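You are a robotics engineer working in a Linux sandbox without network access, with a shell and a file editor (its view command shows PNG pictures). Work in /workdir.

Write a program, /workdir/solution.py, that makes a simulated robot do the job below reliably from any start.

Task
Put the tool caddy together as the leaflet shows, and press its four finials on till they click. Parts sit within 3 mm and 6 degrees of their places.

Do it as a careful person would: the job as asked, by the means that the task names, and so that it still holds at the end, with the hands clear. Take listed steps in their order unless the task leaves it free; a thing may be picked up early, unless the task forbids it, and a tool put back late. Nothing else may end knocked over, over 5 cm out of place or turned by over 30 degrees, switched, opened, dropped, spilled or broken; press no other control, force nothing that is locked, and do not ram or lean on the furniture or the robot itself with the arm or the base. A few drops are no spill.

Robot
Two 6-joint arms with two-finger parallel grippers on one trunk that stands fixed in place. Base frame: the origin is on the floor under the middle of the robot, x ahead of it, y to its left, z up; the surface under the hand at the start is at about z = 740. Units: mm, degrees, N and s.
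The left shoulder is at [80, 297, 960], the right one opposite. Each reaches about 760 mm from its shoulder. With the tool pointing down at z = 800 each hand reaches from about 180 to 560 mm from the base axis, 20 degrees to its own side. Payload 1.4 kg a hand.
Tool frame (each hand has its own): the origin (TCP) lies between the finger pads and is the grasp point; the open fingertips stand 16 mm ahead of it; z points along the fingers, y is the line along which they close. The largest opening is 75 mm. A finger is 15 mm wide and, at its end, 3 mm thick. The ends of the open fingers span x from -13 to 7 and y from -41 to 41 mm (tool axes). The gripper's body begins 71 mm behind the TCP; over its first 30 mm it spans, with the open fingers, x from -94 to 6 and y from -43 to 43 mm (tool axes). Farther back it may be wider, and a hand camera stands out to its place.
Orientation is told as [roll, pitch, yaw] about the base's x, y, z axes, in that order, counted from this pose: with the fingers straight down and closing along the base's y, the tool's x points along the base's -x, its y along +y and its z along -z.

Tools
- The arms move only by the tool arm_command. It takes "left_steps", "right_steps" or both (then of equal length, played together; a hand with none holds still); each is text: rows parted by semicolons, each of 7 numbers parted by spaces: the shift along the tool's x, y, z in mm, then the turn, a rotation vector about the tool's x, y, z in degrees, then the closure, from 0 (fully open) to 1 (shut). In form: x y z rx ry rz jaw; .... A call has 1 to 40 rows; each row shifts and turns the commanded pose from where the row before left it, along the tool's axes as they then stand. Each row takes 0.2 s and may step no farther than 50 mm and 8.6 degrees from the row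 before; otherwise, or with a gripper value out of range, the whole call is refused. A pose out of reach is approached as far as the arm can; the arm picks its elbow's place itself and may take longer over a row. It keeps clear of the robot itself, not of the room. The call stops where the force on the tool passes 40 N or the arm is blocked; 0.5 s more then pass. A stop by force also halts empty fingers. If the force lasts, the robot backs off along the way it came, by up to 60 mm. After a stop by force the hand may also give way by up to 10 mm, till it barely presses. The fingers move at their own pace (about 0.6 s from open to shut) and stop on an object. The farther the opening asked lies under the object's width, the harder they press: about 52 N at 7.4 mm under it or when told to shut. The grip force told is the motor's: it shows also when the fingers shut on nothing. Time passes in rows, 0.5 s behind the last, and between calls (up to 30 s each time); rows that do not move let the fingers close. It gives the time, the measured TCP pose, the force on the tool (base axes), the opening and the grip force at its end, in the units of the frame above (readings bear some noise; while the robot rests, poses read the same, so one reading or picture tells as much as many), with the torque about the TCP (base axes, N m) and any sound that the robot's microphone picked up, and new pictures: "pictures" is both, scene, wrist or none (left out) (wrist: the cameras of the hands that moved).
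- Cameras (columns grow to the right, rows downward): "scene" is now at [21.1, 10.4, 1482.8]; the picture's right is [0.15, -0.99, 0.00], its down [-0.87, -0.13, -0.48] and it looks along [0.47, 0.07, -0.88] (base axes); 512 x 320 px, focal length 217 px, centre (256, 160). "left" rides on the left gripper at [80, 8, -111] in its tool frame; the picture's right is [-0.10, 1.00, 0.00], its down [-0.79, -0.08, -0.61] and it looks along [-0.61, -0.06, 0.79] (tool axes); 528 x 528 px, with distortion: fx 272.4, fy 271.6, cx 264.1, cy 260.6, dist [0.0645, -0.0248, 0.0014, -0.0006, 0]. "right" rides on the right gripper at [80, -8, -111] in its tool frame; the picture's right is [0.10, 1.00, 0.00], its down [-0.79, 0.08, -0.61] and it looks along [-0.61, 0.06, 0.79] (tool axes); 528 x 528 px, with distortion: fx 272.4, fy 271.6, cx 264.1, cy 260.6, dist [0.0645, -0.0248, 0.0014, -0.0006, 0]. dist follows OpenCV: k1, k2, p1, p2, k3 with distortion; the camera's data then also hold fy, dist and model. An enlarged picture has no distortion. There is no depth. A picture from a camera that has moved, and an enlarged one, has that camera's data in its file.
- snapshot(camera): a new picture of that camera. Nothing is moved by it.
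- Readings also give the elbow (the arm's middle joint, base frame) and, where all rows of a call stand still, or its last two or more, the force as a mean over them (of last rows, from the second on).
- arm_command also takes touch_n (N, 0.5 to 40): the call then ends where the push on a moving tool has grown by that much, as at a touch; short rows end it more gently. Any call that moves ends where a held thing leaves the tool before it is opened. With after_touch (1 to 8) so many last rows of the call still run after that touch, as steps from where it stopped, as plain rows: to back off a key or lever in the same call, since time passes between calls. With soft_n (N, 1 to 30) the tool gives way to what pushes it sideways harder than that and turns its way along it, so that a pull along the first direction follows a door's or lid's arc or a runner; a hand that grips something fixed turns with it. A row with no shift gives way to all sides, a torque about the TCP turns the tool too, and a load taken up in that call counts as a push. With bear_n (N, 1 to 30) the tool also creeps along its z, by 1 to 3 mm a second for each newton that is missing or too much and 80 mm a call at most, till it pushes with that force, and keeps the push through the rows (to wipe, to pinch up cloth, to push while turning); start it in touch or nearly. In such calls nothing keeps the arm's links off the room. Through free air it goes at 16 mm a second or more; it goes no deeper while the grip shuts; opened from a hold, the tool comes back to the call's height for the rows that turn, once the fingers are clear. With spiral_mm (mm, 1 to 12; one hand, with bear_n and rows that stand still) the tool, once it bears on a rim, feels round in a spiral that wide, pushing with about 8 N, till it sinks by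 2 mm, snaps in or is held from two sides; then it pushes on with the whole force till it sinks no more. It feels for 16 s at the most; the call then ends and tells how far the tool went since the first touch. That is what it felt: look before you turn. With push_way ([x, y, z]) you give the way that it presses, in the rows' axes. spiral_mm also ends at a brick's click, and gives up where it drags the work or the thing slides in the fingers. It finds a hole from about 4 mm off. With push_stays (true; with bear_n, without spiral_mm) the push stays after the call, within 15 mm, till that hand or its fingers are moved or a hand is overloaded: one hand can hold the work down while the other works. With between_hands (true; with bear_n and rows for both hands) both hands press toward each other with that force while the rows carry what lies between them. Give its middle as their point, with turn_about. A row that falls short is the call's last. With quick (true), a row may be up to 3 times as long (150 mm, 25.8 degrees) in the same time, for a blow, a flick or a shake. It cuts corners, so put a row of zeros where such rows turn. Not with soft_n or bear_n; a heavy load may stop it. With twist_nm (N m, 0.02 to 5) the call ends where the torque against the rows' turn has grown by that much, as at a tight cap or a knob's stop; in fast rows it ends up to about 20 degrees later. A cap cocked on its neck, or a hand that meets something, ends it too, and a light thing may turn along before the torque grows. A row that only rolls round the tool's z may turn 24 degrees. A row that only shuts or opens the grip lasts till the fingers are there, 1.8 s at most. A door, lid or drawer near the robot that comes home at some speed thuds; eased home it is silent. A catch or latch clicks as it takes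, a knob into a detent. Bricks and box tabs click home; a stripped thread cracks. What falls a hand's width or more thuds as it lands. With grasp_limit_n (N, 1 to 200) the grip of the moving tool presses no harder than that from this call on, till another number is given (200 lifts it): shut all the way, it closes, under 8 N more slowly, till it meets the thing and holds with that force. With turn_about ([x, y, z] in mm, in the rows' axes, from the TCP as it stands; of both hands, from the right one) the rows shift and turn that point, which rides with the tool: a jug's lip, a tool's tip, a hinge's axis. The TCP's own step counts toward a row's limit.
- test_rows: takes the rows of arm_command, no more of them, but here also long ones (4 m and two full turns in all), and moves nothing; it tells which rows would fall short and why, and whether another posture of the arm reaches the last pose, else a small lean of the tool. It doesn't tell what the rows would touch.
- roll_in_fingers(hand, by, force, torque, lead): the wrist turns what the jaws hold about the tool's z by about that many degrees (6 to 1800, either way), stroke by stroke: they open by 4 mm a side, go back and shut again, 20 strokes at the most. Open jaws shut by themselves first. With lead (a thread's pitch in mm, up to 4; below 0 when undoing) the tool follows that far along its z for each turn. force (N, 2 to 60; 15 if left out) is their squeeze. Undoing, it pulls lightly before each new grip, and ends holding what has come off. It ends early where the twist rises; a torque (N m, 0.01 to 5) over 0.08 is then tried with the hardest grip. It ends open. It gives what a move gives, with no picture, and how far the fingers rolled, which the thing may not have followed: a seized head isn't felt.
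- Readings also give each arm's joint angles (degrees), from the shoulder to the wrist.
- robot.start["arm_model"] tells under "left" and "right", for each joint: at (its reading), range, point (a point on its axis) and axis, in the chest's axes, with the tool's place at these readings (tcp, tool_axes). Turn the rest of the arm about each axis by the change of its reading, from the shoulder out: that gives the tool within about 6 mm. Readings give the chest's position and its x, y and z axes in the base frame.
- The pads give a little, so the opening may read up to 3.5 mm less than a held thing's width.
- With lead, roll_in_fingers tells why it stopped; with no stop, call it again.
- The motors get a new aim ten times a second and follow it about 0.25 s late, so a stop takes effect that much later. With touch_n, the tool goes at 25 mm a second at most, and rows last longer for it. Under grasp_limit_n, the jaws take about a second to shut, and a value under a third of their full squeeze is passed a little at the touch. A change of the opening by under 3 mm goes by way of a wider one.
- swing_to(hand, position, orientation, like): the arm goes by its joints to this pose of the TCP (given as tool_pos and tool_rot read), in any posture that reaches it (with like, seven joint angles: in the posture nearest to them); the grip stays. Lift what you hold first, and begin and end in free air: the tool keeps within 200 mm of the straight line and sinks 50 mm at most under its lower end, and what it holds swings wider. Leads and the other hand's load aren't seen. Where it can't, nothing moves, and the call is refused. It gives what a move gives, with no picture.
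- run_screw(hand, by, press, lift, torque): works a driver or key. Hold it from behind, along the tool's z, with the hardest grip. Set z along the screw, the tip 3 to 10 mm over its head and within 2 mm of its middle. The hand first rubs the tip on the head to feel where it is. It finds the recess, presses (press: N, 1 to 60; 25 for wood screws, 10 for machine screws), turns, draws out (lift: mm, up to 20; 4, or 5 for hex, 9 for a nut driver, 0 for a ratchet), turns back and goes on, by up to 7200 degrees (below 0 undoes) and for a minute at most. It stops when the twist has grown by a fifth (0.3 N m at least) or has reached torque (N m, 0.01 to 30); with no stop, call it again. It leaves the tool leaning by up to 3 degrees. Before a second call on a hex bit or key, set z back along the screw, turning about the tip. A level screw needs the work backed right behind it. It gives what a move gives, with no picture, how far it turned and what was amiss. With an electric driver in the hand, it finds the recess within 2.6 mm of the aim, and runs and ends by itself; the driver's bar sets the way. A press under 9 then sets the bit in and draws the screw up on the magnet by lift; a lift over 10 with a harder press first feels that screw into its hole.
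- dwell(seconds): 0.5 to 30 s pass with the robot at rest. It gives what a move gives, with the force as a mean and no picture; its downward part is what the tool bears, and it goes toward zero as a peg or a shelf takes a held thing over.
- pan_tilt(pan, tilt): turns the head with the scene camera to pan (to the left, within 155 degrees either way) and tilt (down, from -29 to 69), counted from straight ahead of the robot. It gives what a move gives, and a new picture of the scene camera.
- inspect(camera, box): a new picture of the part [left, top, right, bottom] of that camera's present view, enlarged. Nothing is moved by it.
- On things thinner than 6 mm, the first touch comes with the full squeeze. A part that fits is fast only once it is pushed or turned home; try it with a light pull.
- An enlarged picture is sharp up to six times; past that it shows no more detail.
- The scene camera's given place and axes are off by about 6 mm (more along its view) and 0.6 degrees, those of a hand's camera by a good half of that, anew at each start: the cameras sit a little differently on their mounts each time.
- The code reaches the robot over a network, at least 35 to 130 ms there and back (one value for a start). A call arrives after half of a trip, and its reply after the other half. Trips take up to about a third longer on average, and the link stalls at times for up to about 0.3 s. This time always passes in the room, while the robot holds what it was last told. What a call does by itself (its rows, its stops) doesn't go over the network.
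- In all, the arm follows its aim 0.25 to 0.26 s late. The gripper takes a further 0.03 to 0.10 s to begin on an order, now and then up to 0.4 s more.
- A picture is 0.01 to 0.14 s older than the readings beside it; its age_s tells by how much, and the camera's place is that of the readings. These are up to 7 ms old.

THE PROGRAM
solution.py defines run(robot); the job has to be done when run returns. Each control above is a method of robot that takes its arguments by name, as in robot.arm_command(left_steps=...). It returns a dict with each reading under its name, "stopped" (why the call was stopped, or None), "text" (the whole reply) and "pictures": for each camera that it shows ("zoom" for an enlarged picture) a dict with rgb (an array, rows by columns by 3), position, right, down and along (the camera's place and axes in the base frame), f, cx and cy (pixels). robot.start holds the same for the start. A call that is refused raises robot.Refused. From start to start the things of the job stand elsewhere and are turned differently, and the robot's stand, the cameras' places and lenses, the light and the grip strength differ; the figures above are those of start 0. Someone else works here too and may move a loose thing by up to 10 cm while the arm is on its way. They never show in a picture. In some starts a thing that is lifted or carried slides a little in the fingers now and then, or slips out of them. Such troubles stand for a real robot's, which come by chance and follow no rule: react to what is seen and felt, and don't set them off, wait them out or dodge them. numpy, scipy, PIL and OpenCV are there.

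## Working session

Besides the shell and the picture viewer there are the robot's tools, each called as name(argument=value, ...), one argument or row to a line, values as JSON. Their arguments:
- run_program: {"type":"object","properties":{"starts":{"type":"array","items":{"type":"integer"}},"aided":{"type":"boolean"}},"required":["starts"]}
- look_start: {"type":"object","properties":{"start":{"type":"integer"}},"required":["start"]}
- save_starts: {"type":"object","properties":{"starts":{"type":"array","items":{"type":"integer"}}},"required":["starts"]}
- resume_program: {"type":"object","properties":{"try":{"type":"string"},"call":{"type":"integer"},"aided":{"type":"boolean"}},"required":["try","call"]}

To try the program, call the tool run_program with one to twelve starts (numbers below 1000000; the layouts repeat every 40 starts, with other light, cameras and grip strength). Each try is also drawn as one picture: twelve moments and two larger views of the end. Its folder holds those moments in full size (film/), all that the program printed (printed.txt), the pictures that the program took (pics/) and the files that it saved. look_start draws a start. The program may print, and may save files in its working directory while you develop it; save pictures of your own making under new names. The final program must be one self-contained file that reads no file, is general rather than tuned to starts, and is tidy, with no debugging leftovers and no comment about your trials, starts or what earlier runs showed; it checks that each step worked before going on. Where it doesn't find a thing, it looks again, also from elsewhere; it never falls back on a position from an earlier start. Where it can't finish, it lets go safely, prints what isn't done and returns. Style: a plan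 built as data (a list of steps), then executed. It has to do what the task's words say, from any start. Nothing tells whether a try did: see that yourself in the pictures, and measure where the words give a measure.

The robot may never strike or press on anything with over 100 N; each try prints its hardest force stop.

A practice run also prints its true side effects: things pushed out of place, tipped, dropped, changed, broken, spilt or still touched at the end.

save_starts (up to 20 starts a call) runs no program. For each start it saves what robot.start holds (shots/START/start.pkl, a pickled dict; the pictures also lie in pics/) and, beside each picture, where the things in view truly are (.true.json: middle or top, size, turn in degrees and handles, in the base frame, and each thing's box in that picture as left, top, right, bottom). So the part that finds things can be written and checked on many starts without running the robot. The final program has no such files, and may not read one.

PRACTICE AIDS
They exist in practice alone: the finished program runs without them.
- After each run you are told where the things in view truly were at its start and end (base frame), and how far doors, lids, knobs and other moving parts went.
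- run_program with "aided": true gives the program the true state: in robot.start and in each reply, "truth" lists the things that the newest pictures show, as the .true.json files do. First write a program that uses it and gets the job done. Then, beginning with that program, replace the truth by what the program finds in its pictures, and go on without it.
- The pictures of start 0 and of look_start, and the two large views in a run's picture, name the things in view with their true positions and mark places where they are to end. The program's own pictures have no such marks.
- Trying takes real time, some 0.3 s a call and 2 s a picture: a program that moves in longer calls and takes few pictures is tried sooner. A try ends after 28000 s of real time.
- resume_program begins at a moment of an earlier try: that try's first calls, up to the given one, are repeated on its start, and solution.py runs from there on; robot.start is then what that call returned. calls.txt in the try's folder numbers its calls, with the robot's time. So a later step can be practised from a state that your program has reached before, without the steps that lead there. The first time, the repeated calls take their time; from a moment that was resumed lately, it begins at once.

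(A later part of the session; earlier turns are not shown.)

run_program(
  starts=[41,42,43,44,45,47,48,49,50,51,58,59],
)

```text
start 41: the program ran to its end; ended at 1612 s after 823 calls; force stops 0; side effects: none; picture: runs/024_start41/film.png
truly, at the start (base frame, mm): caddy base middle [424.0, 135.0, 748.0], turned 151.0 degrees; grooved post middle [487.0, -73.0, 793.0], turned -84.0 degrees; grooved post middle [493.0, -131.0, 793.0], turned -174.0 degrees; grooved post middle [500.0, -188.0, 793.0], turned 6.0 degrees; grooved post middle [506.0, -246.0, 793.0], turned -84.0 degrees; cross divider middle [361.0, 388.0, 777.0], turned -95.0 degrees; short panel middle [445.0, 380.0, 781.0], turned -95.0 degrees; long panel middle [528.0, 372.0, 781.0], turned -95.0 degrees; cross divider middle [403.0, 384.0, 777.0], turned -95.0 degrees; short panel middle [486.0, 376.0, 781.0], turned -95.0 degrees; long panel middle [570.0, 368.0, 781.0], turned -95.0 degrees; handle board middle [612.0, 364.0, 807.0], turned -95.0 degrees; turned finial middle [422.0, -11.0, 753.0], turned -106.0 degrees; turned finial middle [576.0, -121.0, 753.0], turned 26.0 degrees; turned finial middle [357.0, -78.0, 753.0], turned -110.0 degrees; turned finial middle [622.0, -287.0, 753.0], turned -58.0 degrees
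truly, at the end (base frame, mm): caddy base middle [358.0, 106.0, 748.0], turned 152.0 degrees; grooved post middle [310.0, 192.0, 789.0], turned -118.0 degrees; grooved post middle [457.0, 114.0, 789.0], turned 152.0 degrees; grooved post middle [407.0, 20.0, 789.0], turned 62.0 degrees; grooved post middle [260.0, 98.0, 789.0], turned -28.0 degrees; cross divider middle [384.0, 93.0, 780.0], turned 62.0 degrees; short panel middle [432.0, 67.0, 791.0], turned 62.0 degrees; long panel middle [334.0, 59.0, 791.0], turned 152.0 degrees; cross divider middle [334.0, 119.0, 780.0], turned 62.0 degrees; short panel middle [285.0, 146.0, 791.0], turned 62.0 degrees; long panel middle [383.0, 153.0, 791.0], turned 152.0 degrees; handle board middle [359.0, 107.0, 817.0], turned 152.0 degrees; turned finial middle [407.0, 20.0, 839.0], turned -132.0 degrees; turned finial middle [260.0, 98.0, 839.0], turned 117.0 degrees; turned finial middle [457.0, 114.0, 839.0], turned 51.0 degrees; turned finial middle [310.0, 192.0, 839.0], turned 99.0 degrees
Trouble in the step 'stand the four posts in the base': the post rack is not where it was.
Trouble in the step 'stand the four posts in the base': the post rack is not where it was.
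Trouble in the step 'press the four finials on': the base is not where it was.
The caddy is put together.
real 3258 s, calls 823

start 42: the program ran to its end; ended at 395 s after 184 calls; force stops 0; side effects: none; picture: runs/024_start42/film.png
truly, at the start (base frame, mm): caddy base middle [432.0, 107.0, 748.0], turned 14.0 degrees; grooved post middle [580.0, -40.0, 793.0], turned -107.0 degrees; grooved post middle [563.0, -96.0, 793.0], turned 163.0 degrees; grooved post middle [547.0, -151.0, 793.0], turned -17.0 degrees; grooved post middle [530.0, -207.0, 793.0], turned -107.0 degrees; cross divider middle [343.0, 411.0, 777.0], turned -104.0 degrees; short panel middle [425.0, 391.0, 781.0], turned -104.0 degrees; long panel middle [506.0, 371.0, 781.0], turned -104.0 degrees; cross divider middle [384.0, 401.0, 777.0], turned -104.0 degrees; short panel middle [465.0, 381.0, 781.0], turned -104.0 degrees; long panel middle [547.0, 361.0, 781.0], turned -104.0 degrees; handle board middle [588.0, 351.0, 807.0], turned -104.0 degrees; turned finial middle [403.0, -122.0, 753.0], turned -119.0 degrees; turned finial middle [663.0, -145.0, 753.0], turned -147.0 degrees; turned finial middle [537.0, -322.0, 753.0], turned -159.0 degrees; turned finial middle [687.0, -234.0, 753.0], turned -156.0 degrees
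truly, at the end (base frame, mm): caddy base middle [432.0, 107.0, 748.0], turned 14.0 degrees; grooved post middle [559.0, -42.0, 793.0], turned -99.0 degrees; grooved post middle [550.0, -100.0, 793.0], turned 172.0 degrees; grooved post middle [365.0, 36.0, 789.0], turned 15.0 degrees; grooved post middle [534.0, -214.0, 793.0], turned -104.0 degrees; cross divider middle [343.0, 411.0, 777.0], turned -104.0 degrees; short panel middle [425.0, 391.0, 781.0], turned -104.0 degrees; long panel middle [506.0, 371.0, 781.0], turned -104.0 degrees; cross divider middle [384.0, 401.0, 777.0], turned -104.0 degrees; short panel middle [465.0, 381.0, 781.0], turned -104.0 degrees; long panel middle [547.0, 361.0, 781.0], turned -104.0 degrees; handle board middle [588.0, 351.0, 807.0], turned -104.0 degrees; turned finial middle [348.0, -71.0, 753.0], turned -96.0 degrees; turned finial middle [663.0, -145.0, 753.0], turned -147.0 degrees; turned finial middle [537.0, -322.0, 753.0], turned -159.0 degrees; turned finial middle [687.0, -234.0, 753.0], turned -156.0 degrees
Trouble in the step 'stand the four posts in the base': the post rack is not where it was.
Trouble in the step 'stand the four posts in the base': the post rack is not where it was.
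Trouble in the step 'stand the four posts in the base': the post rack is not where it was.
Trouble in the step 'stand the four posts in the base': the post rack is not where it was.
Trouble in the step 'stand the four posts in the base': the post rack is not where it was.
Not done: stand the four posts in the base; set the two dividers into their slots; slide the two long panels between the posts; slide the two short panels between the posts; set the handle board into the dividers; press the four finials on; put the racks back; take the hands away
real 790 s, calls 184

start 43: the program ran to its end; ended at 1253 s after 645 calls; force stops 0; side effects: none; picture: runs/024_start43/film.png
truly, at the start (base frame, mm): caddy base middle [520.0, 26.0, 748.0], turned 34.0 degrees; grooved post middle [595.0, -219.0, 793.0], turned -108.0 degrees; grooved post middle [576.0, -274.0, 793.0], turned 162.0 degrees; grooved post middle [540.0, -384.0, 793.0], turned -108.0 degrees; cross divider middle [489.0, 234.0, 777.0], turned -84.0 degrees; short panel middle [572.0, 243.0, 781.0], turned -84.0 degrees; long panel middle [656.0, 252.0, 781.0], turned -84.0 degrees; cross divider middle [531.0, 238.0, 777.0], turned -84.0 degrees; short panel middle [614.0, 248.0, 781.0], turned -84.0 degrees; long panel middle [698.0, 257.0, 781.0], turned -84.0 degrees; handle board middle [739.0, 262.0, 807.0], turned -84.0 degrees; turned finial middle [456.0, -185.0, 753.0], turned 145.0 degrees; turned finial middle [518.0, -460.0, 753.0], turned 86.0 degrees; turned finial middle [389.0, -134.0, 753.0], turned 75.0 degrees; turned finial middle [459.0, -454.0, 753.0], turned -146.0 degrees; post rack middle [567.0, -302.0, 750.0], turned -108.0 degrees
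truly, at the end (base frame, mm): caddy base middle [392.0, 24.0, 748.0], turned 95.0 degrees; grooved post middle [346.0, -63.0, 789.0], turned 5.0 degrees; grooved post middle [438.0, 111.0, 789.0], turned -175.0 degrees; grooved post middle [452.0, -54.0, 789.0], turned 95.0 degrees; grooved post middle [332.0, 102.0, 789.0], turned -85.0 degrees; cross divider middle [395.0, -4.0, 780.0], turned 5.0 degrees; short panel middle [398.0, -59.0, 791.0], turned 5.0 degrees; long panel middle [445.0, 28.0, 791.0], turned -85.0 degrees; cross divider middle [390.0, 52.0, 780.0], turned 5.0 degrees; short panel middle [384.0, 107.0, 791.0], turned 5.0 degrees; long panel middle [339.0, 20.0, 791.0], turned -85.0 degrees; handle board middle [393.0, 24.0, 817.0], turned -85.0 degrees; turned finial middle [452.0, -54.0, 839.0], turned 178.0 degrees; turned finial middle [438.0, 111.0, 839.0], turned 156.0 degrees; turned finial middle [346.0, -63.0, 839.0], turned 161.0 degrees; turned finial middle [332.0, 102.0, 839.0], turned 8.0 degrees
The caddy is put together.
real 2767 s, calls 645

start 44: the program ran to its end; ended at 1290 s after 662 calls; force stops 0; side effects: none; picture: runs/024_start44/film.png
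truly, at the start (base frame, mm): caddy base middle [517.0, 2.0, 748.0], turned 16.0 degrees; grooved post middle [412.0, -161.0, 793.0], turned -73.0 degrees; grooved post middle [429.0, -216.0, 793.0], turned -163.0 degrees; grooved post middle [445.0, -272.0, 793.0], turned 17.0 degrees; grooved post middle [462.0, -327.0, 793.0], turned -73.0 degrees; cross divider middle [352.0, 294.0, 777.0], turned -84.0 degrees; short panel middle [436.0, 302.0, 781.0], turned -84.0 degrees; long panel middle [519.0, 311.0, 781.0], turned -84.0 degrees; cross divider middle [394.0, 298.0, 777.0], turned -84.0 degrees; short panel middle [477.0, 307.0, 781.0], turned -84.0 degrees; long panel middle [561.0, 315.0, 781.0], turned -84.0 degrees; handle board middle [603.0, 320.0, 807.0], turned -84.0 degrees; turned finial middle [274.0, -453.0, 753.0], turned 126.0 degrees; turned finial middle [324.0, -334.0, 753.0], turned -68.0 degrees; turned finial middle [298.0, -63.0, 753.0], turned -46.0 degrees; post rack middle [437.0, -244.0, 750.0], turned -73.0 degrees
truly, at the end (base frame, mm): caddy base middle [395.0, 65.0, 748.0], turned 47.0 degrees; grooved post middle [299.0, 40.0, 789.0], turned -43.0 degrees; grooved post middle [413.0, 162.0, 789.0], turned -133.0 degrees; grooved post middle [491.0, 89.0, 789.0], turned 137.0 degrees; grooved post middle [377.0, -32.0, 789.0], turned 46.0 degrees; cross divider middle [414.0, 85.0, 780.0], turned -43.0 degrees; short panel middle [451.0, 126.0, 791.0], turned -44.0 degrees; long panel middle [434.0, 28.0, 791.0], turned 47.0 degrees; cross divider middle [376.0, 44.0, 780.0], turned -43.0 degrees; short panel middle [338.0, 5.0, 791.0], turned -43.0 degrees; long panel middle [356.0, 101.0, 791.0], turned 47.0 degrees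; handle board middle [395.0, 64.0, 817.0], turned 46.0 degrees; turned finial middle [413.0, 162.0, 839.0], turned 11.0 degrees; turned finial middle [377.0, -32.0, 839.0], turned -56.0 degrees; turned finial middle [299.0, 40.0, 839.0], turned -20.0 degrees; turned finial middle [491.0, 89.0, 839.0], turned -65.0 degrees
Trouble in the step 'press the four finials on': the finial is not where it was.
The caddy is put together.
real 2876 s, calls 662

start 45: the program ran to its end; ended at 1146 s after 578 calls; force stops 0; side effects: none; picture: runs/024_start45/film.png
truly, at the start (base frame, mm): caddy base middle [331.0, 149.0, 748.0], turned -173.0 degrees; grooved post middle [378.0, -87.0, 793.0], turned -77.0 degrees; grooved post middle [391.0, -143.0, 793.0], turned -167.0 degrees; grooved post middle [404.0, -200.0, 793.0], turned 13.0 degrees; grooved post middle [417.0, -256.0, 793.0], turned -77.0 degrees; cross divider middle [274.0, 423.0, 777.0], turned -96.0 degrees; short panel middle [357.0, 414.0, 781.0], turned -96.0 degrees; long panel middle [440.0, 405.0, 781.0], turned -96.0 degrees; cross divider middle [315.0, 418.0, 777.0], turned -96.0 degrees; short panel middle [399.0, 409.0, 781.0], turned -96.0 degrees; long panel middle [482.0, 400.0, 781.0], turned -96.0 degrees; handle board middle [524.0, 395.0, 807.0], turned -96.0 degrees; turned finial middle [384.0, 23.0, 753.0], turned 40.0 degrees; turned finial middle [481.0, 27.0, 753.0], turned -132.0 degrees; turned finial middle [456.0, -319.0, 753.0], turned 180.0 degrees; turned finial middle [311.0, -7.0, 753.0], turned -134.0 degrees
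truly, at the end (base frame, mm): caddy base middle [331.0, 149.0, 748.0], turned -173.0 degrees; grooved post middle [242.0, 192.0, 789.0], turned -83.0 degrees; grooved post middle [407.0, 212.0, 789.0], turned -173.0 degrees; grooved post middle [420.0, 106.0, 789.0], turned 97.0 degrees; grooved post middle [255.0, 87.0, 789.0], turned 6.0 degrees; cross divider middle [358.0, 153.0, 780.0], turned 97.0 degrees; short panel middle [248.0, 140.0, 791.0], turned 97.0 degrees; long panel middle [324.0, 202.0, 791.0], turned -173.0 degrees; cross divider middle [303.0, 147.0, 780.0], turned 97.0 degrees; short panel middle [413.0, 160.0, 791.0], turned 97.0 degrees; long panel middle [338.0, 97.0, 791.0], turned -173.0 degrees; handle board middle [330.0, 150.0, 817.0], turned -173.0 degrees; turned finial middle [407.0, 212.0, 839.0], turned 135.0 degrees; turned finial middle [255.0, 87.0, 839.0], turned 127.0 degrees; turned finial middle [242.0, 192.0, 839.0], turned -129.0 degrees; turned finial middle [420.0, 106.0, 839.0], turned -83.0 degrees
The caddy is put together.
real 2564 s, calls 578

start 47: the program ran to its end; ended at 1614 s after 869 calls; force stops 0; side effects: none; picture: runs/024_start47/film.png
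truly, at the start (base frame, mm): caddy base middle [358.0, 34.0, 748.0], turned -18.0 degrees; grooved post middle [438.0, -243.0, 793.0], turned -111.0 degrees; grooved post middle [417.0, -297.0, 793.0], turned 159.0 degrees; grooved post middle [396.0, -351.0, 793.0], turned -21.0 degrees; grooved post middle [375.0, -406.0, 793.0], turned -111.0 degrees; cross divider middle [362.0, 305.0, 777.0], turned -99.0 degrees; short panel middle [445.0, 292.0, 781.0], turned -99.0 degrees; long panel middle [528.0, 280.0, 781.0], turned -99.0 degrees; cross divider middle [404.0, 298.0, 777.0], turned -99.0 degrees; short panel middle [487.0, 286.0, 781.0], turned -99.0 degrees; long panel middle [570.0, 273.0, 781.0], turned -99.0 degrees; handle board middle [611.0, 267.0, 807.0], turned -99.0 degrees; turned finial middle [447.0, -165.0, 753.0], turned -78.0 degrees; turned finial middle [348.0, -101.0, 753.0], turned -20.0 degrees; turned finial middle [299.0, -203.0, 753.0], turned -70.0 degrees; turned finial middle [301.0, -359.0, 753.0], turned 36.0 degrees
truly, at the end (base frame, mm): caddy base middle [358.0, 34.0, 748.0], turned -18.0 degrees; grooved post middle [296.0, 111.0, 789.0], turned -108.0 degrees; grooved post middle [454.0, 58.0, 789.0], turned 162.0 degrees; grooved post middle [420.0, -42.0, 789.0], turned 72.0 degrees; grooved post middle [262.0, 10.0, 789.0], turned -18.0 degrees; cross divider middle [384.0, 25.0, 780.0], turned 71.0 degrees; short panel middle [436.0, 8.0, 791.0], turned 71.0 degrees; long panel middle [376.0, 84.0, 791.0], turned 161.0 degrees; cross divider middle [331.0, 44.0, 780.0], turned 71.0 degrees; short panel middle [279.0, 61.0, 791.0], turned 72.0 degrees; long panel middle [341.0, -16.0, 791.0], turned 161.0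 degrees; handle board middle [358.0, 35.0, 817.0], turned 161.0 degrees; turned finial middle [262.0, 10.0, 839.0], turned 22.0 degrees; turned finial middle [454.0, 58.0, 839.0], turned 64.0 degrees; turned finial middle [296.0, 111.0, 839.0], turned -38.0 degrees; turned finial middle [420.0, -42.0, 839.0], turned 49.0 degrees
The caddy is put together.
real 3560 s, calls 869

start 48: the program ran to its end; ended at 2181 s after 1120 calls; force stops 0; side effects: none; picture: runs/024_start48/film.png
truly, at the start (base frame, mm): caddy base middle [539.0, 99.0, 748.0], turned 84.0 degrees; grooved post middle [556.0, -126.0, 793.0], turned -89.0 degrees; grooved post middle [558.0, -184.0, 793.0], turned -179.0 degrees; grooved post middle [559.0, -242.0, 793.0], turned 1.0 degrees; grooved post middle [561.0, -300.0, 793.0], turned -89.0 degrees; cross divider middle [361.0, 382.0, 777.0], turned -101.0 degrees; short panel middle [443.0, 366.0, 781.0], turned -101.0 degrees; long panel middle [526.0, 351.0, 781.0], turned -101.0 degrees; cross divider middle [402.0, 374.0, 777.0], turned -101.0 degrees; short panel middle [484.0, 358.0, 781.0], turned -101.0 degrees; long panel middle [567.0, 343.0, 781.0], turned -101.0 degrees; handle board middle [608.0, 335.0, 807.0], turned -101.0 degrees; turned finial middle [323.0, -156.0, 753.0], turned 94.0 degrees; turned finial middle [377.0, -52.0, 753.0], turned 101.0 degrees; turned finial middle [645.0, -60.0, 753.0], turned -173.0 degrees; turned finial middle [417.0, -123.0, 753.0], turned 157.0 degrees
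truly, at the end (base frame, mm): caddy base middle [404.0, -51.0, 748.0], turned 72.0 degrees; grooved post middle [328.0, -114.0, 789.0], turned -18.0 degrees; grooved post middle [554.0, -5.0, 751.0], turned 130.0 degrees; grooved post middle [429.0, -146.0, 789.0], turned 72.0 degrees; grooved post middle [435.0, 121.0, 751.0], turned -45.0 degrees; cross divider middle [395.0, -78.0, 780.0], turned 162.0 degrees; short panel middle [378.0, -130.0, 791.0], turned 162.0 degrees; long panel middle [463.0, -71.0, 791.0], turned 65.0 degrees; cross divider middle [412.0, -25.0, 780.0], turned 162.0 degrees; short panel middle [461.0, 51.0, 756.0], turned 110.0 degrees; long panel middle [354.0, -35.0, 791.0], turned 72.0 degrees; handle board middle [403.0, -51.0, 817.0], turned 73.0 degrees; turned finial middle [429.0, -146.0, 839.0], turned 39.0 degrees; turned finial middle [405.0, 212.0, 753.0], turned -172.0 degrees; turned finial middle [328.0, -114.0, 839.0], turned -130.0 degrees; panel rack middle [457.0, 362.0, 750.0], turned -100.0 degrees
Trouble in the step 'press the four finials on': the base is not where it was.
Trouble in the step 'press the four finials on': the base is not where it was.
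Trouble in the step 'press the four finials on': the base is not where it was.
Trouble in the step 'press the four finials on': the base is not where it was.
Trouble in the step 'press the four finials on': the finial is not where it was.
Not done: press the four finials on; put the racks back; take the hands away
Trouble in the step 'put the racks back': the fingers did not get round the panel rack.
ENOUGH
real 4249 s, calls 1120

start 49: the program ran to its end; ended at 909 s after 452 calls; force stops 0; side effects: none; picture: runs/024_start49/film.png
truly, at the start (base frame, mm): caddy base middle [390.0, 60.0, 748.0], turned 17.0 degrees; grooved post middle [421.0, -133.0, 793.0], turned -101.0 degrees; grooved post middle [410.0, -190.0, 793.0], turned 169.0 degrees; grooved post middle [399.0, -247.0, 793.0], turned -11.0 degrees; grooved post middle [389.0, -304.0, 793.0], turned -101.0 degrees; cross divider middle [339.0, 307.0, 777.0], turned -89.0 degrees; short panel middle [423.0, 308.0, 781.0], turned -89.0 degrees; long panel middle [507.0, 309.0, 781.0], turned -89.0 degrees; cross divider middle [381.0, 308.0, 777.0], turned -89.0 degrees; short panel middle [465.0, 309.0, 781.0], turned -89.0 degrees; long panel middle [549.0, 310.0, 781.0], turned -89.0 degrees; handle board middle [591.0, 310.0, 807.0], turned -89.0 degrees; turned finial middle [444.0, 197.0, 753.0], turned 114.0 degrees; turned finial middle [231.0, 177.0, 753.0], turned -155.0 degrees; turned finial middle [542.0, 9.0, 753.0], turned -94.0 degrees; turned finial middle [285.0, -211.0, 753.0], turned -135.0 degrees
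truly, at the end (base frame, mm): caddy base middle [329.0, 36.0, 748.0], turned 18.0 degrees; grooved post middle [392.0, 112.0, 789.0], turned -162.0 degrees; grooved post middle [425.0, 11.0, 789.0], turned 108.0 degrees; grooved post middle [266.0, -40.0, 789.0], turned 18.0 degrees; grooved post middle [234.0, 60.0, 789.0], turned -72.0 degrees; cross divider middle [303.0, 26.0, 780.0], turned 108.0 degrees; short panel middle [422.0, 307.0, 781.0], turned -89.0 degrees; long panel middle [506.0, 309.0, 781.0], turned -89.0 degrees; cross divider middle [356.0, 43.0, 780.0], turned 108.0 degrees; short panel middle [465.0, 308.0, 781.0], turned -89.0 degrees; long panel middle [548.0, 309.0, 781.0], turned -89.0 degrees; handle board middle [591.0, 310.0, 807.0], turned -89.0 degrees; turned finial middle [444.0, 197.0, 753.0], turned 114.0 degrees; turned finial middle [231.0, 177.0, 753.0], turned -155.0 degrees; turned finial middle [285.0, -211.0, 753.0], turned -135.0 degrees; post rack middle [404.0, -218.0, 750.0], turned -100.0 degrees
Trouble in the step 'slide the two long panels between the posts': the fingers did not get round the panel rack.
Trouble in the step 'slide the two long panels between the posts': the fingers did not get round the panel rack.
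Trouble in the step 'slide the two long panels between the posts': the fingers did not get round the panel rack.
Trouble in the step 'slide the two long panels between the posts': the fingers did not get round the panel rack.
Trouble in the step 'slide the two long panels between the posts': the fingers did not get round the panel rack.
Not done: slide the two long panels between the posts; slide the two short panels between the posts; set the handle board into the dividers; press the four finials on; put the racks back; take the hands away
real 1717 s, calls 452

start 50: the program ran to its end; ended at 1679 s after 930 calls; force stops 0; side effects: none; picture: runs/024_start50/film.png
truly, at the start (base frame, mm): caddy base middle [486.0, 81.0, 748.0], turned 156.0 degrees; grooved post middle [491.0, -83.0, 793.0], turned -111.0 degrees; grooved post middle [470.0, -137.0, 793.0], turned 159.0 degrees; grooved post middle [449.0, -191.0, 793.0], turned -21.0 degrees; grooved post middle [428.0, -245.0, 793.0], turned -111.0 degrees; cross divider middle [254.0, 382.0, 777.0], turned -114.0 degrees; short panel middle [330.0, 348.0, 781.0], turned -114.0 degrees; long panel middle [407.0, 315.0, 781.0], turned -114.0 degrees; cross divider middle [292.0, 365.0, 777.0], turned -114.0 degrees; short panel middle [369.0, 331.0, 781.0], turned -114.0 degrees; long panel middle [446.0, 298.0, 781.0], turned -114.0 degrees; handle board middle [484.0, 281.0, 807.0], turned -114.0 degrees; turned finial middle [281.0, -284.0, 753.0], turned 64.0 degrees; turned finial middle [624.0, -125.0, 753.0], turned 55.0 degrees; turned finial middle [237.0, 29.0, 753.0], turned -13.0 degrees; turned finial middle [430.0, -431.0, 753.0], turned 60.0 degrees
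truly, at the end (base frame, mm): caddy base middle [341.0, 110.0, 748.0], turned 155.0 degrees; grooved post middle [288.0, 193.0, 789.0], turned -115.0 degrees; grooved post middle [438.0, 123.0, 789.0], turned 155.0 degrees; grooved post middle [394.0, 27.0, 789.0], turned 65.0 degrees; grooved post middle [243.0, 96.0, 789.0], turned -25.0 degrees; cross divider middle [366.0, 99.0, 780.0], turned 65.0 degrees; short panel middle [265.0, 145.0, 791.0], turned 65.0 degrees; long panel middle [319.0, 62.0, 791.0], turned 156.0 degrees; cross divider middle [315.0, 122.0, 780.0], turned 65.0 degrees; short panel middle [417.0, 75.0, 791.0], turned 65.0 degrees; long panel middle [363.0, 158.0, 791.0], turned 155.0 degrees; handle board middle [340.0, 111.0, 817.0], turned 156.0 degrees; turned finial middle [394.0, 27.0, 839.0], turned 9.0 degrees; turned finial middle [288.0, 193.0, 839.0], turned 149.0 degrees; turned finial middle [438.0, 123.0, 839.0], turned 87.0 degrees; turned finial middle [243.0, 96.0, 839.0], turned 178.0 degrees
Trouble in the step 'stand the four posts in the base': the post does not go in.
The caddy is put together.
real 3657 s, calls 930

start 51: the program ran to its end; ended at 1303 s after 656 calls; force stops 1, the hardest at 40 N; side effects: none; picture: runs/024_start51/film.png
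truly, at the start (base frame, mm): caddy base middle [339.0, 101.0, 748.0], turned -133.0 degrees; grooved post middle [413.0, -150.0, 793.0], turned -104.0 degrees; grooved post middle [399.0, -206.0, 793.0], turned 166.0 degrees; grooved post middle [385.0, -262.0, 793.0], turned -14.0 degrees; grooved post middle [371.0, -319.0, 793.0], turned -104.0 degrees; cross divider middle [371.0, 401.0, 777.0], turned -113.0 degrees; short panel middle [448.0, 368.0, 781.0], turned -113.0 degrees; long panel middle [525.0, 335.0, 781.0], turned -113.0 degrees; cross divider middle [410.0, 385.0, 777.0], turned -113.0 degrees; short panel middle [487.0, 352.0, 781.0], turned -113.0 degrees; long panel middle [564.0, 318.0, 781.0], turned -113.0 degrees; handle board middle [603.0, 302.0, 807.0], turned -113.0 degrees; turned finial middle [528.0, -96.0, 753.0], turned 67.0 degrees; turned finial middle [521.0, -267.0, 753.0], turned 84.0 degrees; turned finial middle [648.0, -297.0, 753.0], turned 158.0 degrees; turned finial middle [350.0, -59.0, 753.0], turned 156.0 degrees
truly, at the end (base frame, mm): caddy base middle [339.0, 101.0, 748.0], turned -133.0 degrees; grooved post middle [357.0, 198.0, 789.0], turned -133.0 degrees; grooved post middle [435.0, 126.0, 789.0], turned 137.0 degrees; grooved post middle [321.0, 5.0, 789.0], turned 47.0 degrees; grooved post middle [244.0, 77.0, 789.0], turned -44.0 degrees; cross divider middle [320.0, 81.0, 780.0], turned 137.0 degrees; short panel middle [282.0, 41.0, 791.0], turned 136.0 degrees; long panel middle [378.0, 66.0, 791.0], turned -133.0 degrees; cross divider middle [358.0, 122.0, 780.0], turned 137.0 degrees; short panel middle [395.0, 162.0, 791.0], turned 137.0 degrees; long panel middle [301.0, 139.0, 791.0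], turned -133.0 degrees; handle board middle [339.0, 101.0, 817.0], turned -134.0 degrees; turned finial middle [244.0, 77.0, 839.0], turned 118.0 degrees; turned finial middle [321.0, 5.0, 839.0], turned 173.0 degrees; turned finial middle [435.0, 126.0, 839.0], turned -171.0 degrees; turned finial middle [357.0, 198.0, 839.0], turned -157.0 degrees
The caddy is put together.
real 2958 s, calls 656

start 58: the program ran to its end; ended at 95 s after 45 calls; force stops 0; side effects: none; picture: runs/024_start58/film.png
truly, at the start (base frame, mm): caddy base middle [363.0, 55.0, 748.0], turned 145.0 degrees; grooved post middle [271.0, -196.0, 793.0], turned -61.0 degrees; grooved post middle [299.0, -247.0, 793.0], turned -151.0 degrees; grooved post middle [327.0, -298.0, 793.0], turned 29.0 degrees; grooved post middle [355.0, -349.0, 793.0], turned -61.0 degrees; cross divider middle [297.0, 327.0, 777.0], turned -99.0 degrees; short panel middle [381.0, 314.0, 781.0], turned -99.0 degrees; long panel middle [464.0, 302.0, 781.0], turned -99.0 degrees; cross divider middle [339.0, 321.0, 777.0], turned -99.0 degrees; short panel middle [422.0, 308.0, 781.0], turned -99.0 degrees; long panel middle [505.0, 295.0, 781.0], turned -99.0 degrees; handle board middle [547.0, 289.0, 807.0], turned -99.0 degrees; turned finial middle [203.0, -126.0, 753.0], turned -92.0 degrees; turned finial middle [360.0, -127.0, 753.0], turned 8.0 degrees; turned finial middle [170.0, 50.0, 753.0], turned 95.0 degrees; turned finial middle [520.0, -263.0, 753.0], turned 62.0 degrees
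truly, at the end (base frame, mm): caddy base middle [363.0, 55.0, 748.0], turned 145.0 degrees; grooved post middle [271.0, -196.0, 793.0], turned -61.0 degrees; grooved post middle [299.0, -247.0, 793.0], turned -151.0 degrees; grooved post middle [327.0, -298.0, 793.0], turned 29.0 degrees; grooved post middle [355.0, -349.0, 793.0], turned -61.0 degrees; cross divider middle [297.0, 327.0, 777.0], turned -99.0 degrees; short panel middle [381.0, 314.0, 781.0], turned -99.0 degrees; long panel middle [464.0, 302.0, 781.0], turned -99.0 degrees; cross divider middle [339.0, 321.0, 777.0], turned -99.0 degrees; short panel middle [422.0, 308.0, 781.0], turned -99.0 degrees; long panel middle [505.0, 295.0, 781.0], turned -99.0 degrees; handle board middle [547.0, 289.0, 807.0], turned -99.0 degrees; turned finial middle [279.0, -39.0, 753.0], turned -76.0 degrees; turned finial middle [360.0, -127.0, 753.0], turned 8.0 degrees; turned finial middle [170.0, 50.0, 753.0], turned 95.0 degrees; post rack middle [313.0, -272.0, 750.0], turned -61.0 degrees
Trouble in the step 'gather the finials': the right arm was stopped (right hand out of reach, approached as far as the arm can: row 26 (row 26: the arm would meet the robot's body; short by 4.0 mm and 4.0 degrees)).
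Trouble in the step 'gather the finials': the right arm was stopped (right hand out of reach, approached as far as the arm can: row 1 (row 1: the arm would meet the robot's body; short by 5.0 mm and 2.0 degrees)).
Trouble in the step 'stand the four posts in the base': the right arm was stopped (right hand out of reach, approached as far as the arm can: row 8 (row 8: joint 4 at its end (1 is at the shoulder); short by 7.0 mm and 0.0 degrees)).
Trouble in the step 'stand the four posts in the base': the right arm was stopped (right hand out of reach, approached as far as the arm can: row 2 (row 2: joint 4 at its end (1 is at the shoulder); short by 6.0 mm and 0.0 degrees)).
Trouble in the step 'stand the four posts in the base': the right arm was stopped (right hand out of reach, approached as far as the arm can: row 2 (row 2: joint 4 at its end (1 is at the shoulder); short by 17.0 mm and 2.0 degrees)).
ENOUGH
real 149 s, calls 45

start 59: the program ran to its end; ended at 1244 s after 703 calls; force stops 0; side effects: none; picture: runs/024_start59/film.png
truly, at the start (base frame, mm): caddy base middle [281.0, 77.0, 748.0], turned -64.0 degrees; grooved post middle [382.0, -124.0, 793.0], turned -77.0 degrees; grooved post middle [395.0, -181.0, 793.0], turned -167.0 degrees; grooved post middle [407.0, -237.0, 793.0], turned 13.0 degrees; grooved post middle [420.0, -294.0, 793.0], turned -77.0 degrees; cross divider middle [176.0, 304.0, 777.0], turned -77.0 degrees; short panel middle [258.0, 323.0, 781.0], turned -77.0 degrees; long panel middle [340.0, 341.0, 781.0], turned -77.0 degrees; cross divider middle [217.0, 313.0, 777.0], turned -77.0 degrees; short panel middle [299.0, 332.0, 781.0], turned -77.0 degrees; long panel middle [381.0, 351.0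, 781.0], turned -77.0 degrees; handle board middle [422.0, 360.0, 807.0], turned -77.0 degrees; turned finial middle [501.0, -172.0, 753.0], turned 179.0 degrees; turned finial middle [247.0, -231.0, 753.0], turned -179.0 degrees; turned finial middle [296.0, -134.0, 753.0], turned -149.0 degrees; turned finial middle [343.0, -387.0, 753.0], turned 17.0 degrees
truly, at the end (base frame, mm): caddy base middle [309.0, 76.0, 748.0], turned -64.0 degrees; grooved post middle [297.0, -22.0, 789.0], turned 26.0 degrees; grooved post middle [320.0, 174.0, 789.0], turned -154.0 degrees; grooved post middle [393.0, 24.0, 789.0], turned 116.0 degrees; grooved post middle [225.0, 128.0, 789.0], turned -64.0 degrees; cross divider middle [321.0, 50.0, 780.0], turned 26.0 degrees; short panel middle [272.0, 150.0, 791.0], turned 26.0 degrees; long panel middle [261.0, 52.0, 791.0], turned -64.0 degrees; cross divider middle [296.0, 101.0, 780.0], turned 26.0 degrees; short panel middle [345.0, 1.0, 791.0], turned 25.0 degrees; long panel middle [356.0, 99.0, 791.0], turned -64.0 degrees; handle board middle [355.0, 247.0, 763.0], turned -14.0 degrees; turned finial middle [501.0, -172.0, 753.0], turned 179.0 degrees; turned finial middle [247.0, -231.0, 753.0], turned -179.0 degrees; turned finial middle [296.0, -134.0, 753.0], turned -149.0 degrees; turned finial middle [343.0, -387.0, 753.0], turned 17.0 degrees
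Trouble in the step 'set the handle board into the dividers': the panel rack is not where it was.
Trouble in the step 'set the handle board into the dividers': a handle board or its seat is out of reach.
Trouble in the step 'set the handle board into the dividers': a handle board or its seat is out of reach.
Trouble in the step 'set the handle board into the dividers': a handle board or its seat is out of reach.
Trouble in the step 'set the handle board into the dividers': a handle board or its seat is out of reach.
Not done: set the handle board into the dividers; press the four finials on; put the racks back; take the hands away
Trouble in the step 'put the racks back': the panel rack is not where it was.
ENOUGH
real 3016 s, calls 703
```

```bash
cd /workdir; wc -l src/*.py; cat src/a_math.py src/b_shapes.py
```

```text
  111 src/a_math.py
  165 src/b_shapes.py
  238 src/c_vision.py
  109 src/d_belief.py
  217 src/e_arm.py
   97 src/f_ground.py
   87 src/g_kinds.py
  228 src/h_bench.py
  129 src/i_choice.py
  127 src/j_room.py
  240 src/k_hands.py
  135 src/z_run.py
 1883 total
import contextlib
import dataclasses
import functools
import itertools

import cv2
import numpy as np
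from scipy.spatial import ConvexHull, cKDTree
from scipy.spatial.transform import Rotation

# ----------------------------------------------------------------------------
# Poses (4 x 4, mm and degrees) and the arm's kinematics
# ----------------------------------------------------------------------------

TABLE_Z = 740.0
DOWN = np.diag([-1.0, 1.0, -1.0])
SIDE = {"left": 1, "right": -1}
JOINT_LOW = np.array([-148.0, -88.0, 20.0, -88.0, 2.0, -118.0])
JOINT_HIGH = np.array([173.0, 118.0, 175.0, 88.0, 178.0, 118.0])
UPPER_ARM, FOREARM, WRIST_LINK = 264.0, np.array([245.0, 0.0, 60.0]), 74.0
TCP_FROM_WRIST = np.array([44.0, 0.0, 166.3])
inv = np.linalg.inv
norm = np.linalg.norm


def turn(vector):
    return cv2.Rodrigues(np.radians(np.asarray(vector, float)))[0]


def turn_of(matrix):
    return Rotation.from_matrix(matrix[:3, :3]).as_rotvec(degrees=True)


def pose(place=(0, 0, 0), axes=np.eye(3)):
    result = np.eye(4)
    result[:3, :3], result[:3, 3] = axes, place
    return result


def shift(x=0.0, y=0.0, z=0.0):
    return pose((x, y, z))


def flat(x, y, z, yaw):
    return pose((x, y, z), turn((0, 0, yaw)))


def spin(x=0.0, y=0.0, z=0.0):
    return pose(axes=turn((x, y, z)))


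def yaw_of(frame):
    return np.degrees(np.arctan2(frame[1, 0] - frame[0, 1], frame[0, 0] + frame[1, 1]))


def tilt_of(frame):
    return np.degrees(np.arccos(np.clip(frame[2, 2], -1, 1)))


def wrap(angle, period=360.0):
    return (angle + period / 2) % period - period / 2


def carry(frame, points):
    return np.asarray(points, float) @ frame[:3, :3].T + frame[:3, 3]


def blend(start, end, share):
    twist = turn_of(start[:3, :3].T @ end[:3, :3])
    return pose(start[:3, 3] + share * (end[:3, 3] - start[:3, 3]), start[:3, :3] @ turn(share * twist))


def tool_pose(place, roll_pitch_yaw=(0, 0, 0)):
    return pose(place, Rotation.from_euler("xyz", roll_pitch_yaw, degrees=True).as_matrix() @ DOWN)


def joint_frames(arm, q):
    """The frames behind each of the six joints, and the tool's."""
    s = SIDE[arm]
    links = [pose((60, 300 * s, 960), turn((0, 0, -s * q[0]))), pose((20, 0, 0), turn((0, q[1], 0))),
             pose((0, 0, UPPER_ARM), turn((0, q[2] - 90, 0))), pose(FOREARM, turn((0, q[3] - 90, 0))),
             pose((0, 0, -WRIST_LINK), turn((s * (q[4] - 90), 0, 0))), spin(z=s * q[5]),
             pose(DOWN @ TCP_FROM_WRIST, DOWN)]
    return list(itertools.accumulate(links, np.matmul))


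def forward(arm, q):
    return joint_frames(arm, q)[-1]


def inverse(arm, tool, longest=2000.0):
    """Joint angles for one tool pose or many, elbow up; a pose is drawn in till the arm is at most `longest`."""
    s = SIDE[arm]
    x, y, z = np.moveaxis(tool[..., :3, 3] - tool[..., :3, :3] @ TCP_FROM_WRIST - (60, 300 * s, 960), -1, 0)
    azimuth = np.arctan2(y, x)
    cos, sin = np.cos(azimuth), np.sin(azimuth)
    across = [cos * tool[..., 1, k] - sin * tool[..., 0, k] for k in range(3)]
    pitch = np.arctan2(-cos * tool[..., 0, 2] - sin * tool[..., 1, 2], -tool[..., 2, 2])
    roll, yaw = np.arcsin(np.clip(across[2], -1, 1)), np.arctan2(-across[0], across[1])
    out, up = np.hypot(x, y) - 20 + WRIST_LINK * np.sin(pitch), z + WRIST_LINK * np.cos(pitch)
    out = np.minimum(out, np.sqrt(np.maximum(longest ** 2 - up ** 2, 0)))
    a, b, c = UPPER_ARM, norm(FOREARM), np.hypot(out, up)
    q2 = np.arctan2(out, up) - np.arccos(np.clip((a * a + c * c - b * b) / (2 * a * c), -1, 1))
    q3 = np.arccos(np.clip((c * c - a * a - b * b) / (2 * a * b), -1, 1)) + np.arctan2(FOREARM[2], FOREARM[0])
    return np.degrees(np.stack([-s * azimuth, q2, q3, pitch + np.pi - q2 - q3, np.pi / 2 + s * roll, s * yaw], -1))


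def joint_room(q):
    """Degrees left to the nearest joint limit; 2 mm that the arm can still stretch count as one."""
    length = (UPPER_ARM + norm(FOREARM)) * np.cos(np.radians(q[..., 2] - 13.8) / 2)
    return np.minimum(np.minimum(q - JOINT_LOW, JOINT_HIGH - q).min(-1), (514 - length) / 2)
# ----------------------------------------------------------------------------
# The shapes of the parts
# ----------------------------------------------------------------------------

POST_X, POST_Y, SLOT_X = 83.0, 53.0, 28.0


class Shape:
    """A rigid thing: convex blocks that hide what lies behind them, and edges to look for."""

    def __init__(self, blocks, edges=(), rounds=(), halo=0.0):
        self.blocks = [np.array(block, float) for block in blocks]
        hulls = [ConvexHull(block) for block in self.blocks]
        planes = [np.unique(hull.equations.round(6), axis=0) for hull in hulls]
        most = max(map(len, planes))
        planes = np.array([p[np.arange(most) % len(p)] for p in planes])
        self.normals, self.offsets, self.halo = planes[..., :3], -planes[..., 3], halo
        self.edges = np.array(edges, float).reshape(-1, 2, 3)
        self.rounds = rounds
        self.corners = np.concatenate(self.blocks)
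        self.middle = (self.corners.min(0) + self.corners.max(0)) / 2
        self.radius = norm(self.corners - self.middle, axis=1).max()
        wire = np.concatenate([np.linspace(a, b, int(norm(b - a) / (6 + self.radius / 25)) + 2)
                               for hull in hulls for face in hull.simplices for a, b in loop(hull.points[face])])
        self.wire = wire[np.unique((wire / 4).round(), axis=0, return_index=True)[1]]

    def distance(self, points):
        """How far points (in the shape's own frame) lie outside it, at least."""
        heights = (self.normals.reshape(-1, 3) @ points.T).reshape(self.offsets.shape + (-1,))
        return (heights - self.offsets[..., None]).max(1).min(0)

    def edges_from(self, eye):
        """The straight edges, and the outlines of the turned pieces (lists of radius, height) seen from the eye."""
        edges = [self.edges]
        for profile in self.rounds:
            points = turned(profile, 48)
            along = points.mean(0) - eye
            across = np.linalg.svd(along[None])[2][1:]
            outline = points[ConvexHull((points - eye) @ across.T / ((points - eye) @ along)[:, None]).vertices]
            kept = [outline[0]]
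            for point in outline[1:]:
                if norm(point - kept[-1]) > profile[0][0] / 4:
                    kept.append(point)
            edges.append(loop(kept))
        return np.concatenate(edges)


def box(x0, x1, y0, y1, z0, z1):
    return list(itertools.product((x0, x1), (y0, y1), (z0, z1)))


def rectangle(x0, x1, y0, y1):
    return [(x0, y0), (x1, y0), (x1, y1), (x0, y1)]


def loop(points):
    return list(zip(points, list(points[1:]) + list(points[:1])))


def upright(outline, z0, z1):
    """The edges of an outline in x and y, drawn up along z."""
    low, high = ([(x, y, z) for x, y in outline] for z in (z0, z1))
    return loop(low) + loop(high) + list(zip(low, high))


def turned(profile, sides):
    angles = np.arange(sides) * 2 * np.pi / sides
    return np.array([(r * np.cos(a), r * np.sin(a), z) for r, z in profile for a in angles])


def make_base():
    """Its origin is the middle of its top."""
    edges = upright(rectangle(-102, 102, -72, 72), -16, 0)
    for x, y in itertools.product((-POST_X, POST_X), (-POST_Y, POST_Y)):
        edges += loop([(a, b, 0) for a, b in rectangle(x - 7.5, x + 7.5, y - 7.5, y + 7.5)])
    for x in (-SLOT_X, SLOT_X):
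        edges += loop([(a, b, 0) for a, b in rectangle(x - 3.75, x + 3.75, -50.75, 50.75)])
    return Shape([box(-102, 102, -72, 72, -16, 0)], edges)


def make_post(w=10.95, g=3.65, d=5, h=70, r=4, top=81):
    """Its origin is the middle of its shoulder; the grooves face +x and +y."""
    outline = [(-w, -w), (w, -w), (w, -g), (d, -g), (d, g), (w, g), (w, w), (g, w), (g, d), (-g, d), (-g, w), (-w, w)]
    dowel = [(r, h), (r, top - 1), (r - 1, top)]
    blocks = [box(-w, d, -w, d, 0, h), box(-w, w, -w, -g, 0, h), box(-w, -g, -w, w, 0, h), box(g, w, g, w, 0, h),
              turned(dowel, 8)]
    return Shape(blocks, upright(outline, 0, h), [dowel])


def make_board(outline, pieces, hole=()):
    """A 6 mm board from its outline and convex pieces in x and z; its origin is the middle of its lower edge."""
    edges = [edge for line in (outline, hole) for y in (-3, 3) for edge in loop([(x, y, z) for x, z in line])]
    edges += [((x, -3, z), (x, 3, z)) for x, z in outline]
    return Shape([[(x, y, z) for x, z in piece for y in (-3, 3)] for piece in pieces], edges)


def mirrored(half):
    return half + [(-x, z) for x, z in half[::-1]]


def make_panel(half, height=69.9):
    return make_board(rectangle(-half, half, 0, height), [rectangle(-half, half, 0, height)])


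def make_divider(half=49.4, height=61.8, n=3.65, floor=33, c=1.5):
    side = [(half, 0), (half, height), (n + c, height), (n, height - c)]
    sides = [[(s * x, z) for x, z in side + [(n, 0)]] for s in (1, -1)]
    return make_board(mirrored(side + [(n, floor)]), sides + [rectangle(-n, n, 0, floor)])


def make_handle(half=79, z1=70.3, x2=56.8, z2=110.9, x3=50.2, z3=118.3, x4=38.2, top=122, n=3.75, nz=27, hx=30.5, h0=84.7, h1=105):
    rim = [(half, 0), (half, z1), (x2, z2), (x3, z3), (x4, top)]
    foot = [(SLOT_X - n, 0), (SLOT_X - n, nz), (SLOT_X + n, nz), (SLOT_X + n, 0)]
    r, middle = (h1 - h0) / 2, (h1 + h0) / 2
    hole = [(hx + r * np.sin(a), middle - r * np.cos(a)) for a in np.linspace(0, np.pi, 7)]
    sides = [[(s * x, z) for x, z in rim[:4] + [(hx + r, z3), (hx + r, 0)]] for s in (1, -1)]
    middles = [rectangle(-hx - r, hx + r, nz, h0), rectangle(-x4, x4, h1, top), rectangle(n - SLOT_X, SLOT_X - n, 0, nz)]
    return make_board(mirrored(foot + rim), sides + middles, mirrored(hole))


def make_rack(half_x, half_y, slots=()):
    """Its origin is the middle of its top."""
    rims = [((-half_x, y + side, 0), (half_x, y + side, 0)) for y in slots for side in (-3.75, 3.75)]
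    return Shape([box(-half_x, half_x, -half_y, half_y, -20, 0)],
                 upright(rectangle(-half_x, half_x, -half_y, half_y), -20, 0) + rims)


def make_finial():
    """Its origin is the middle of its foot."""
    bead = [(12.5, 0), (13, 1.5), (13, 7.8), (11, 8.5)]
    dome = [(11 * np.cos(a), 14 + 11 * np.sin(a)) for a in np.radians(np.arange(-30, 90, 12))]
    return Shape([turned(bead, 12) * (0.98, 0.98, 1), turned(dome[::2], 8) * (0.96, 0.96, 1)], (), [bead + dome])


@functools.cache
def make_hand(opening, whole=False):
    """The gripper in the tool's frame; the whole of it has the wrist and the camera too."""
    tip = [(x, t, 16) for x in (5.5, -6.5) for t in (0, 3)]
    knee = [(x, t, -13) for x in (5.5, -33) for t in (0, 8)]
    heel = [(x, t, -44) for x in (0, -66) for t in (2, 28)]
    root = [(x, t, -71) for x in (0, -90) for t in (2, 32)]
    fingers = [[(x, s * (opening / 2 + t), z) for x, t, z in a + b]
               for s in (1, -1) for a, b in ((tip, knee), (knee, heel), (heel, root))]
    rest = [box(-80, -8, -40, 40, -250, -101), box(-8, 103, -26, 26, -150, -102)] if whole else []
    return Shape(fingers + [box(-94, 6, -50, 50, -101, -64)] + rest, halo=0.8)


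def make_open_fingers():
    """The edges of the open fingers that the hand's own camera sees."""
    lines = [[(5.23, 2.95, 14.78), (5.48, 7.84, -13.33), (-0.46, 27.95, -44.22)], [(5.23, -0.3, 15.18), (5.23, 3.25, 15.18)],
             [(-6.74, 0, 13.64), (-18.0, 0, 1.23), (-57.22, 3.3, -37.65)]]
    lines = [[(x, s * (37.5 + t), z) for x, t, z in line] for line in lines for s in (1, -1)]
    return Shape([box(-94, 6, -50, 50, -101, -64)], [pair for line in lines for pair in zip(line, line[1:])])


def clearance(mine, solids, enough=30.0):
    """The least distance between some solids, each a (shape, pose), and others; `enough` if it is more."""
    least = enough
    for (a, at_a), (b, at_b) in itertools.product(mine, solids):
        if norm(carry(at_a, a.middle) - carry(at_b, b.middle)) < a.radius + b.radius + least:
            between = inv(at_b) @ at_a
            for shape, points in ((b, carry(between, a.wire)), (a, carry(inv(between), b.wire))):
                points = points[norm(points - shape.middle, axis=1) < shape.radius + least]
                least = min(least, shape.distance(points).min()) if len(points) else least
    return least
```

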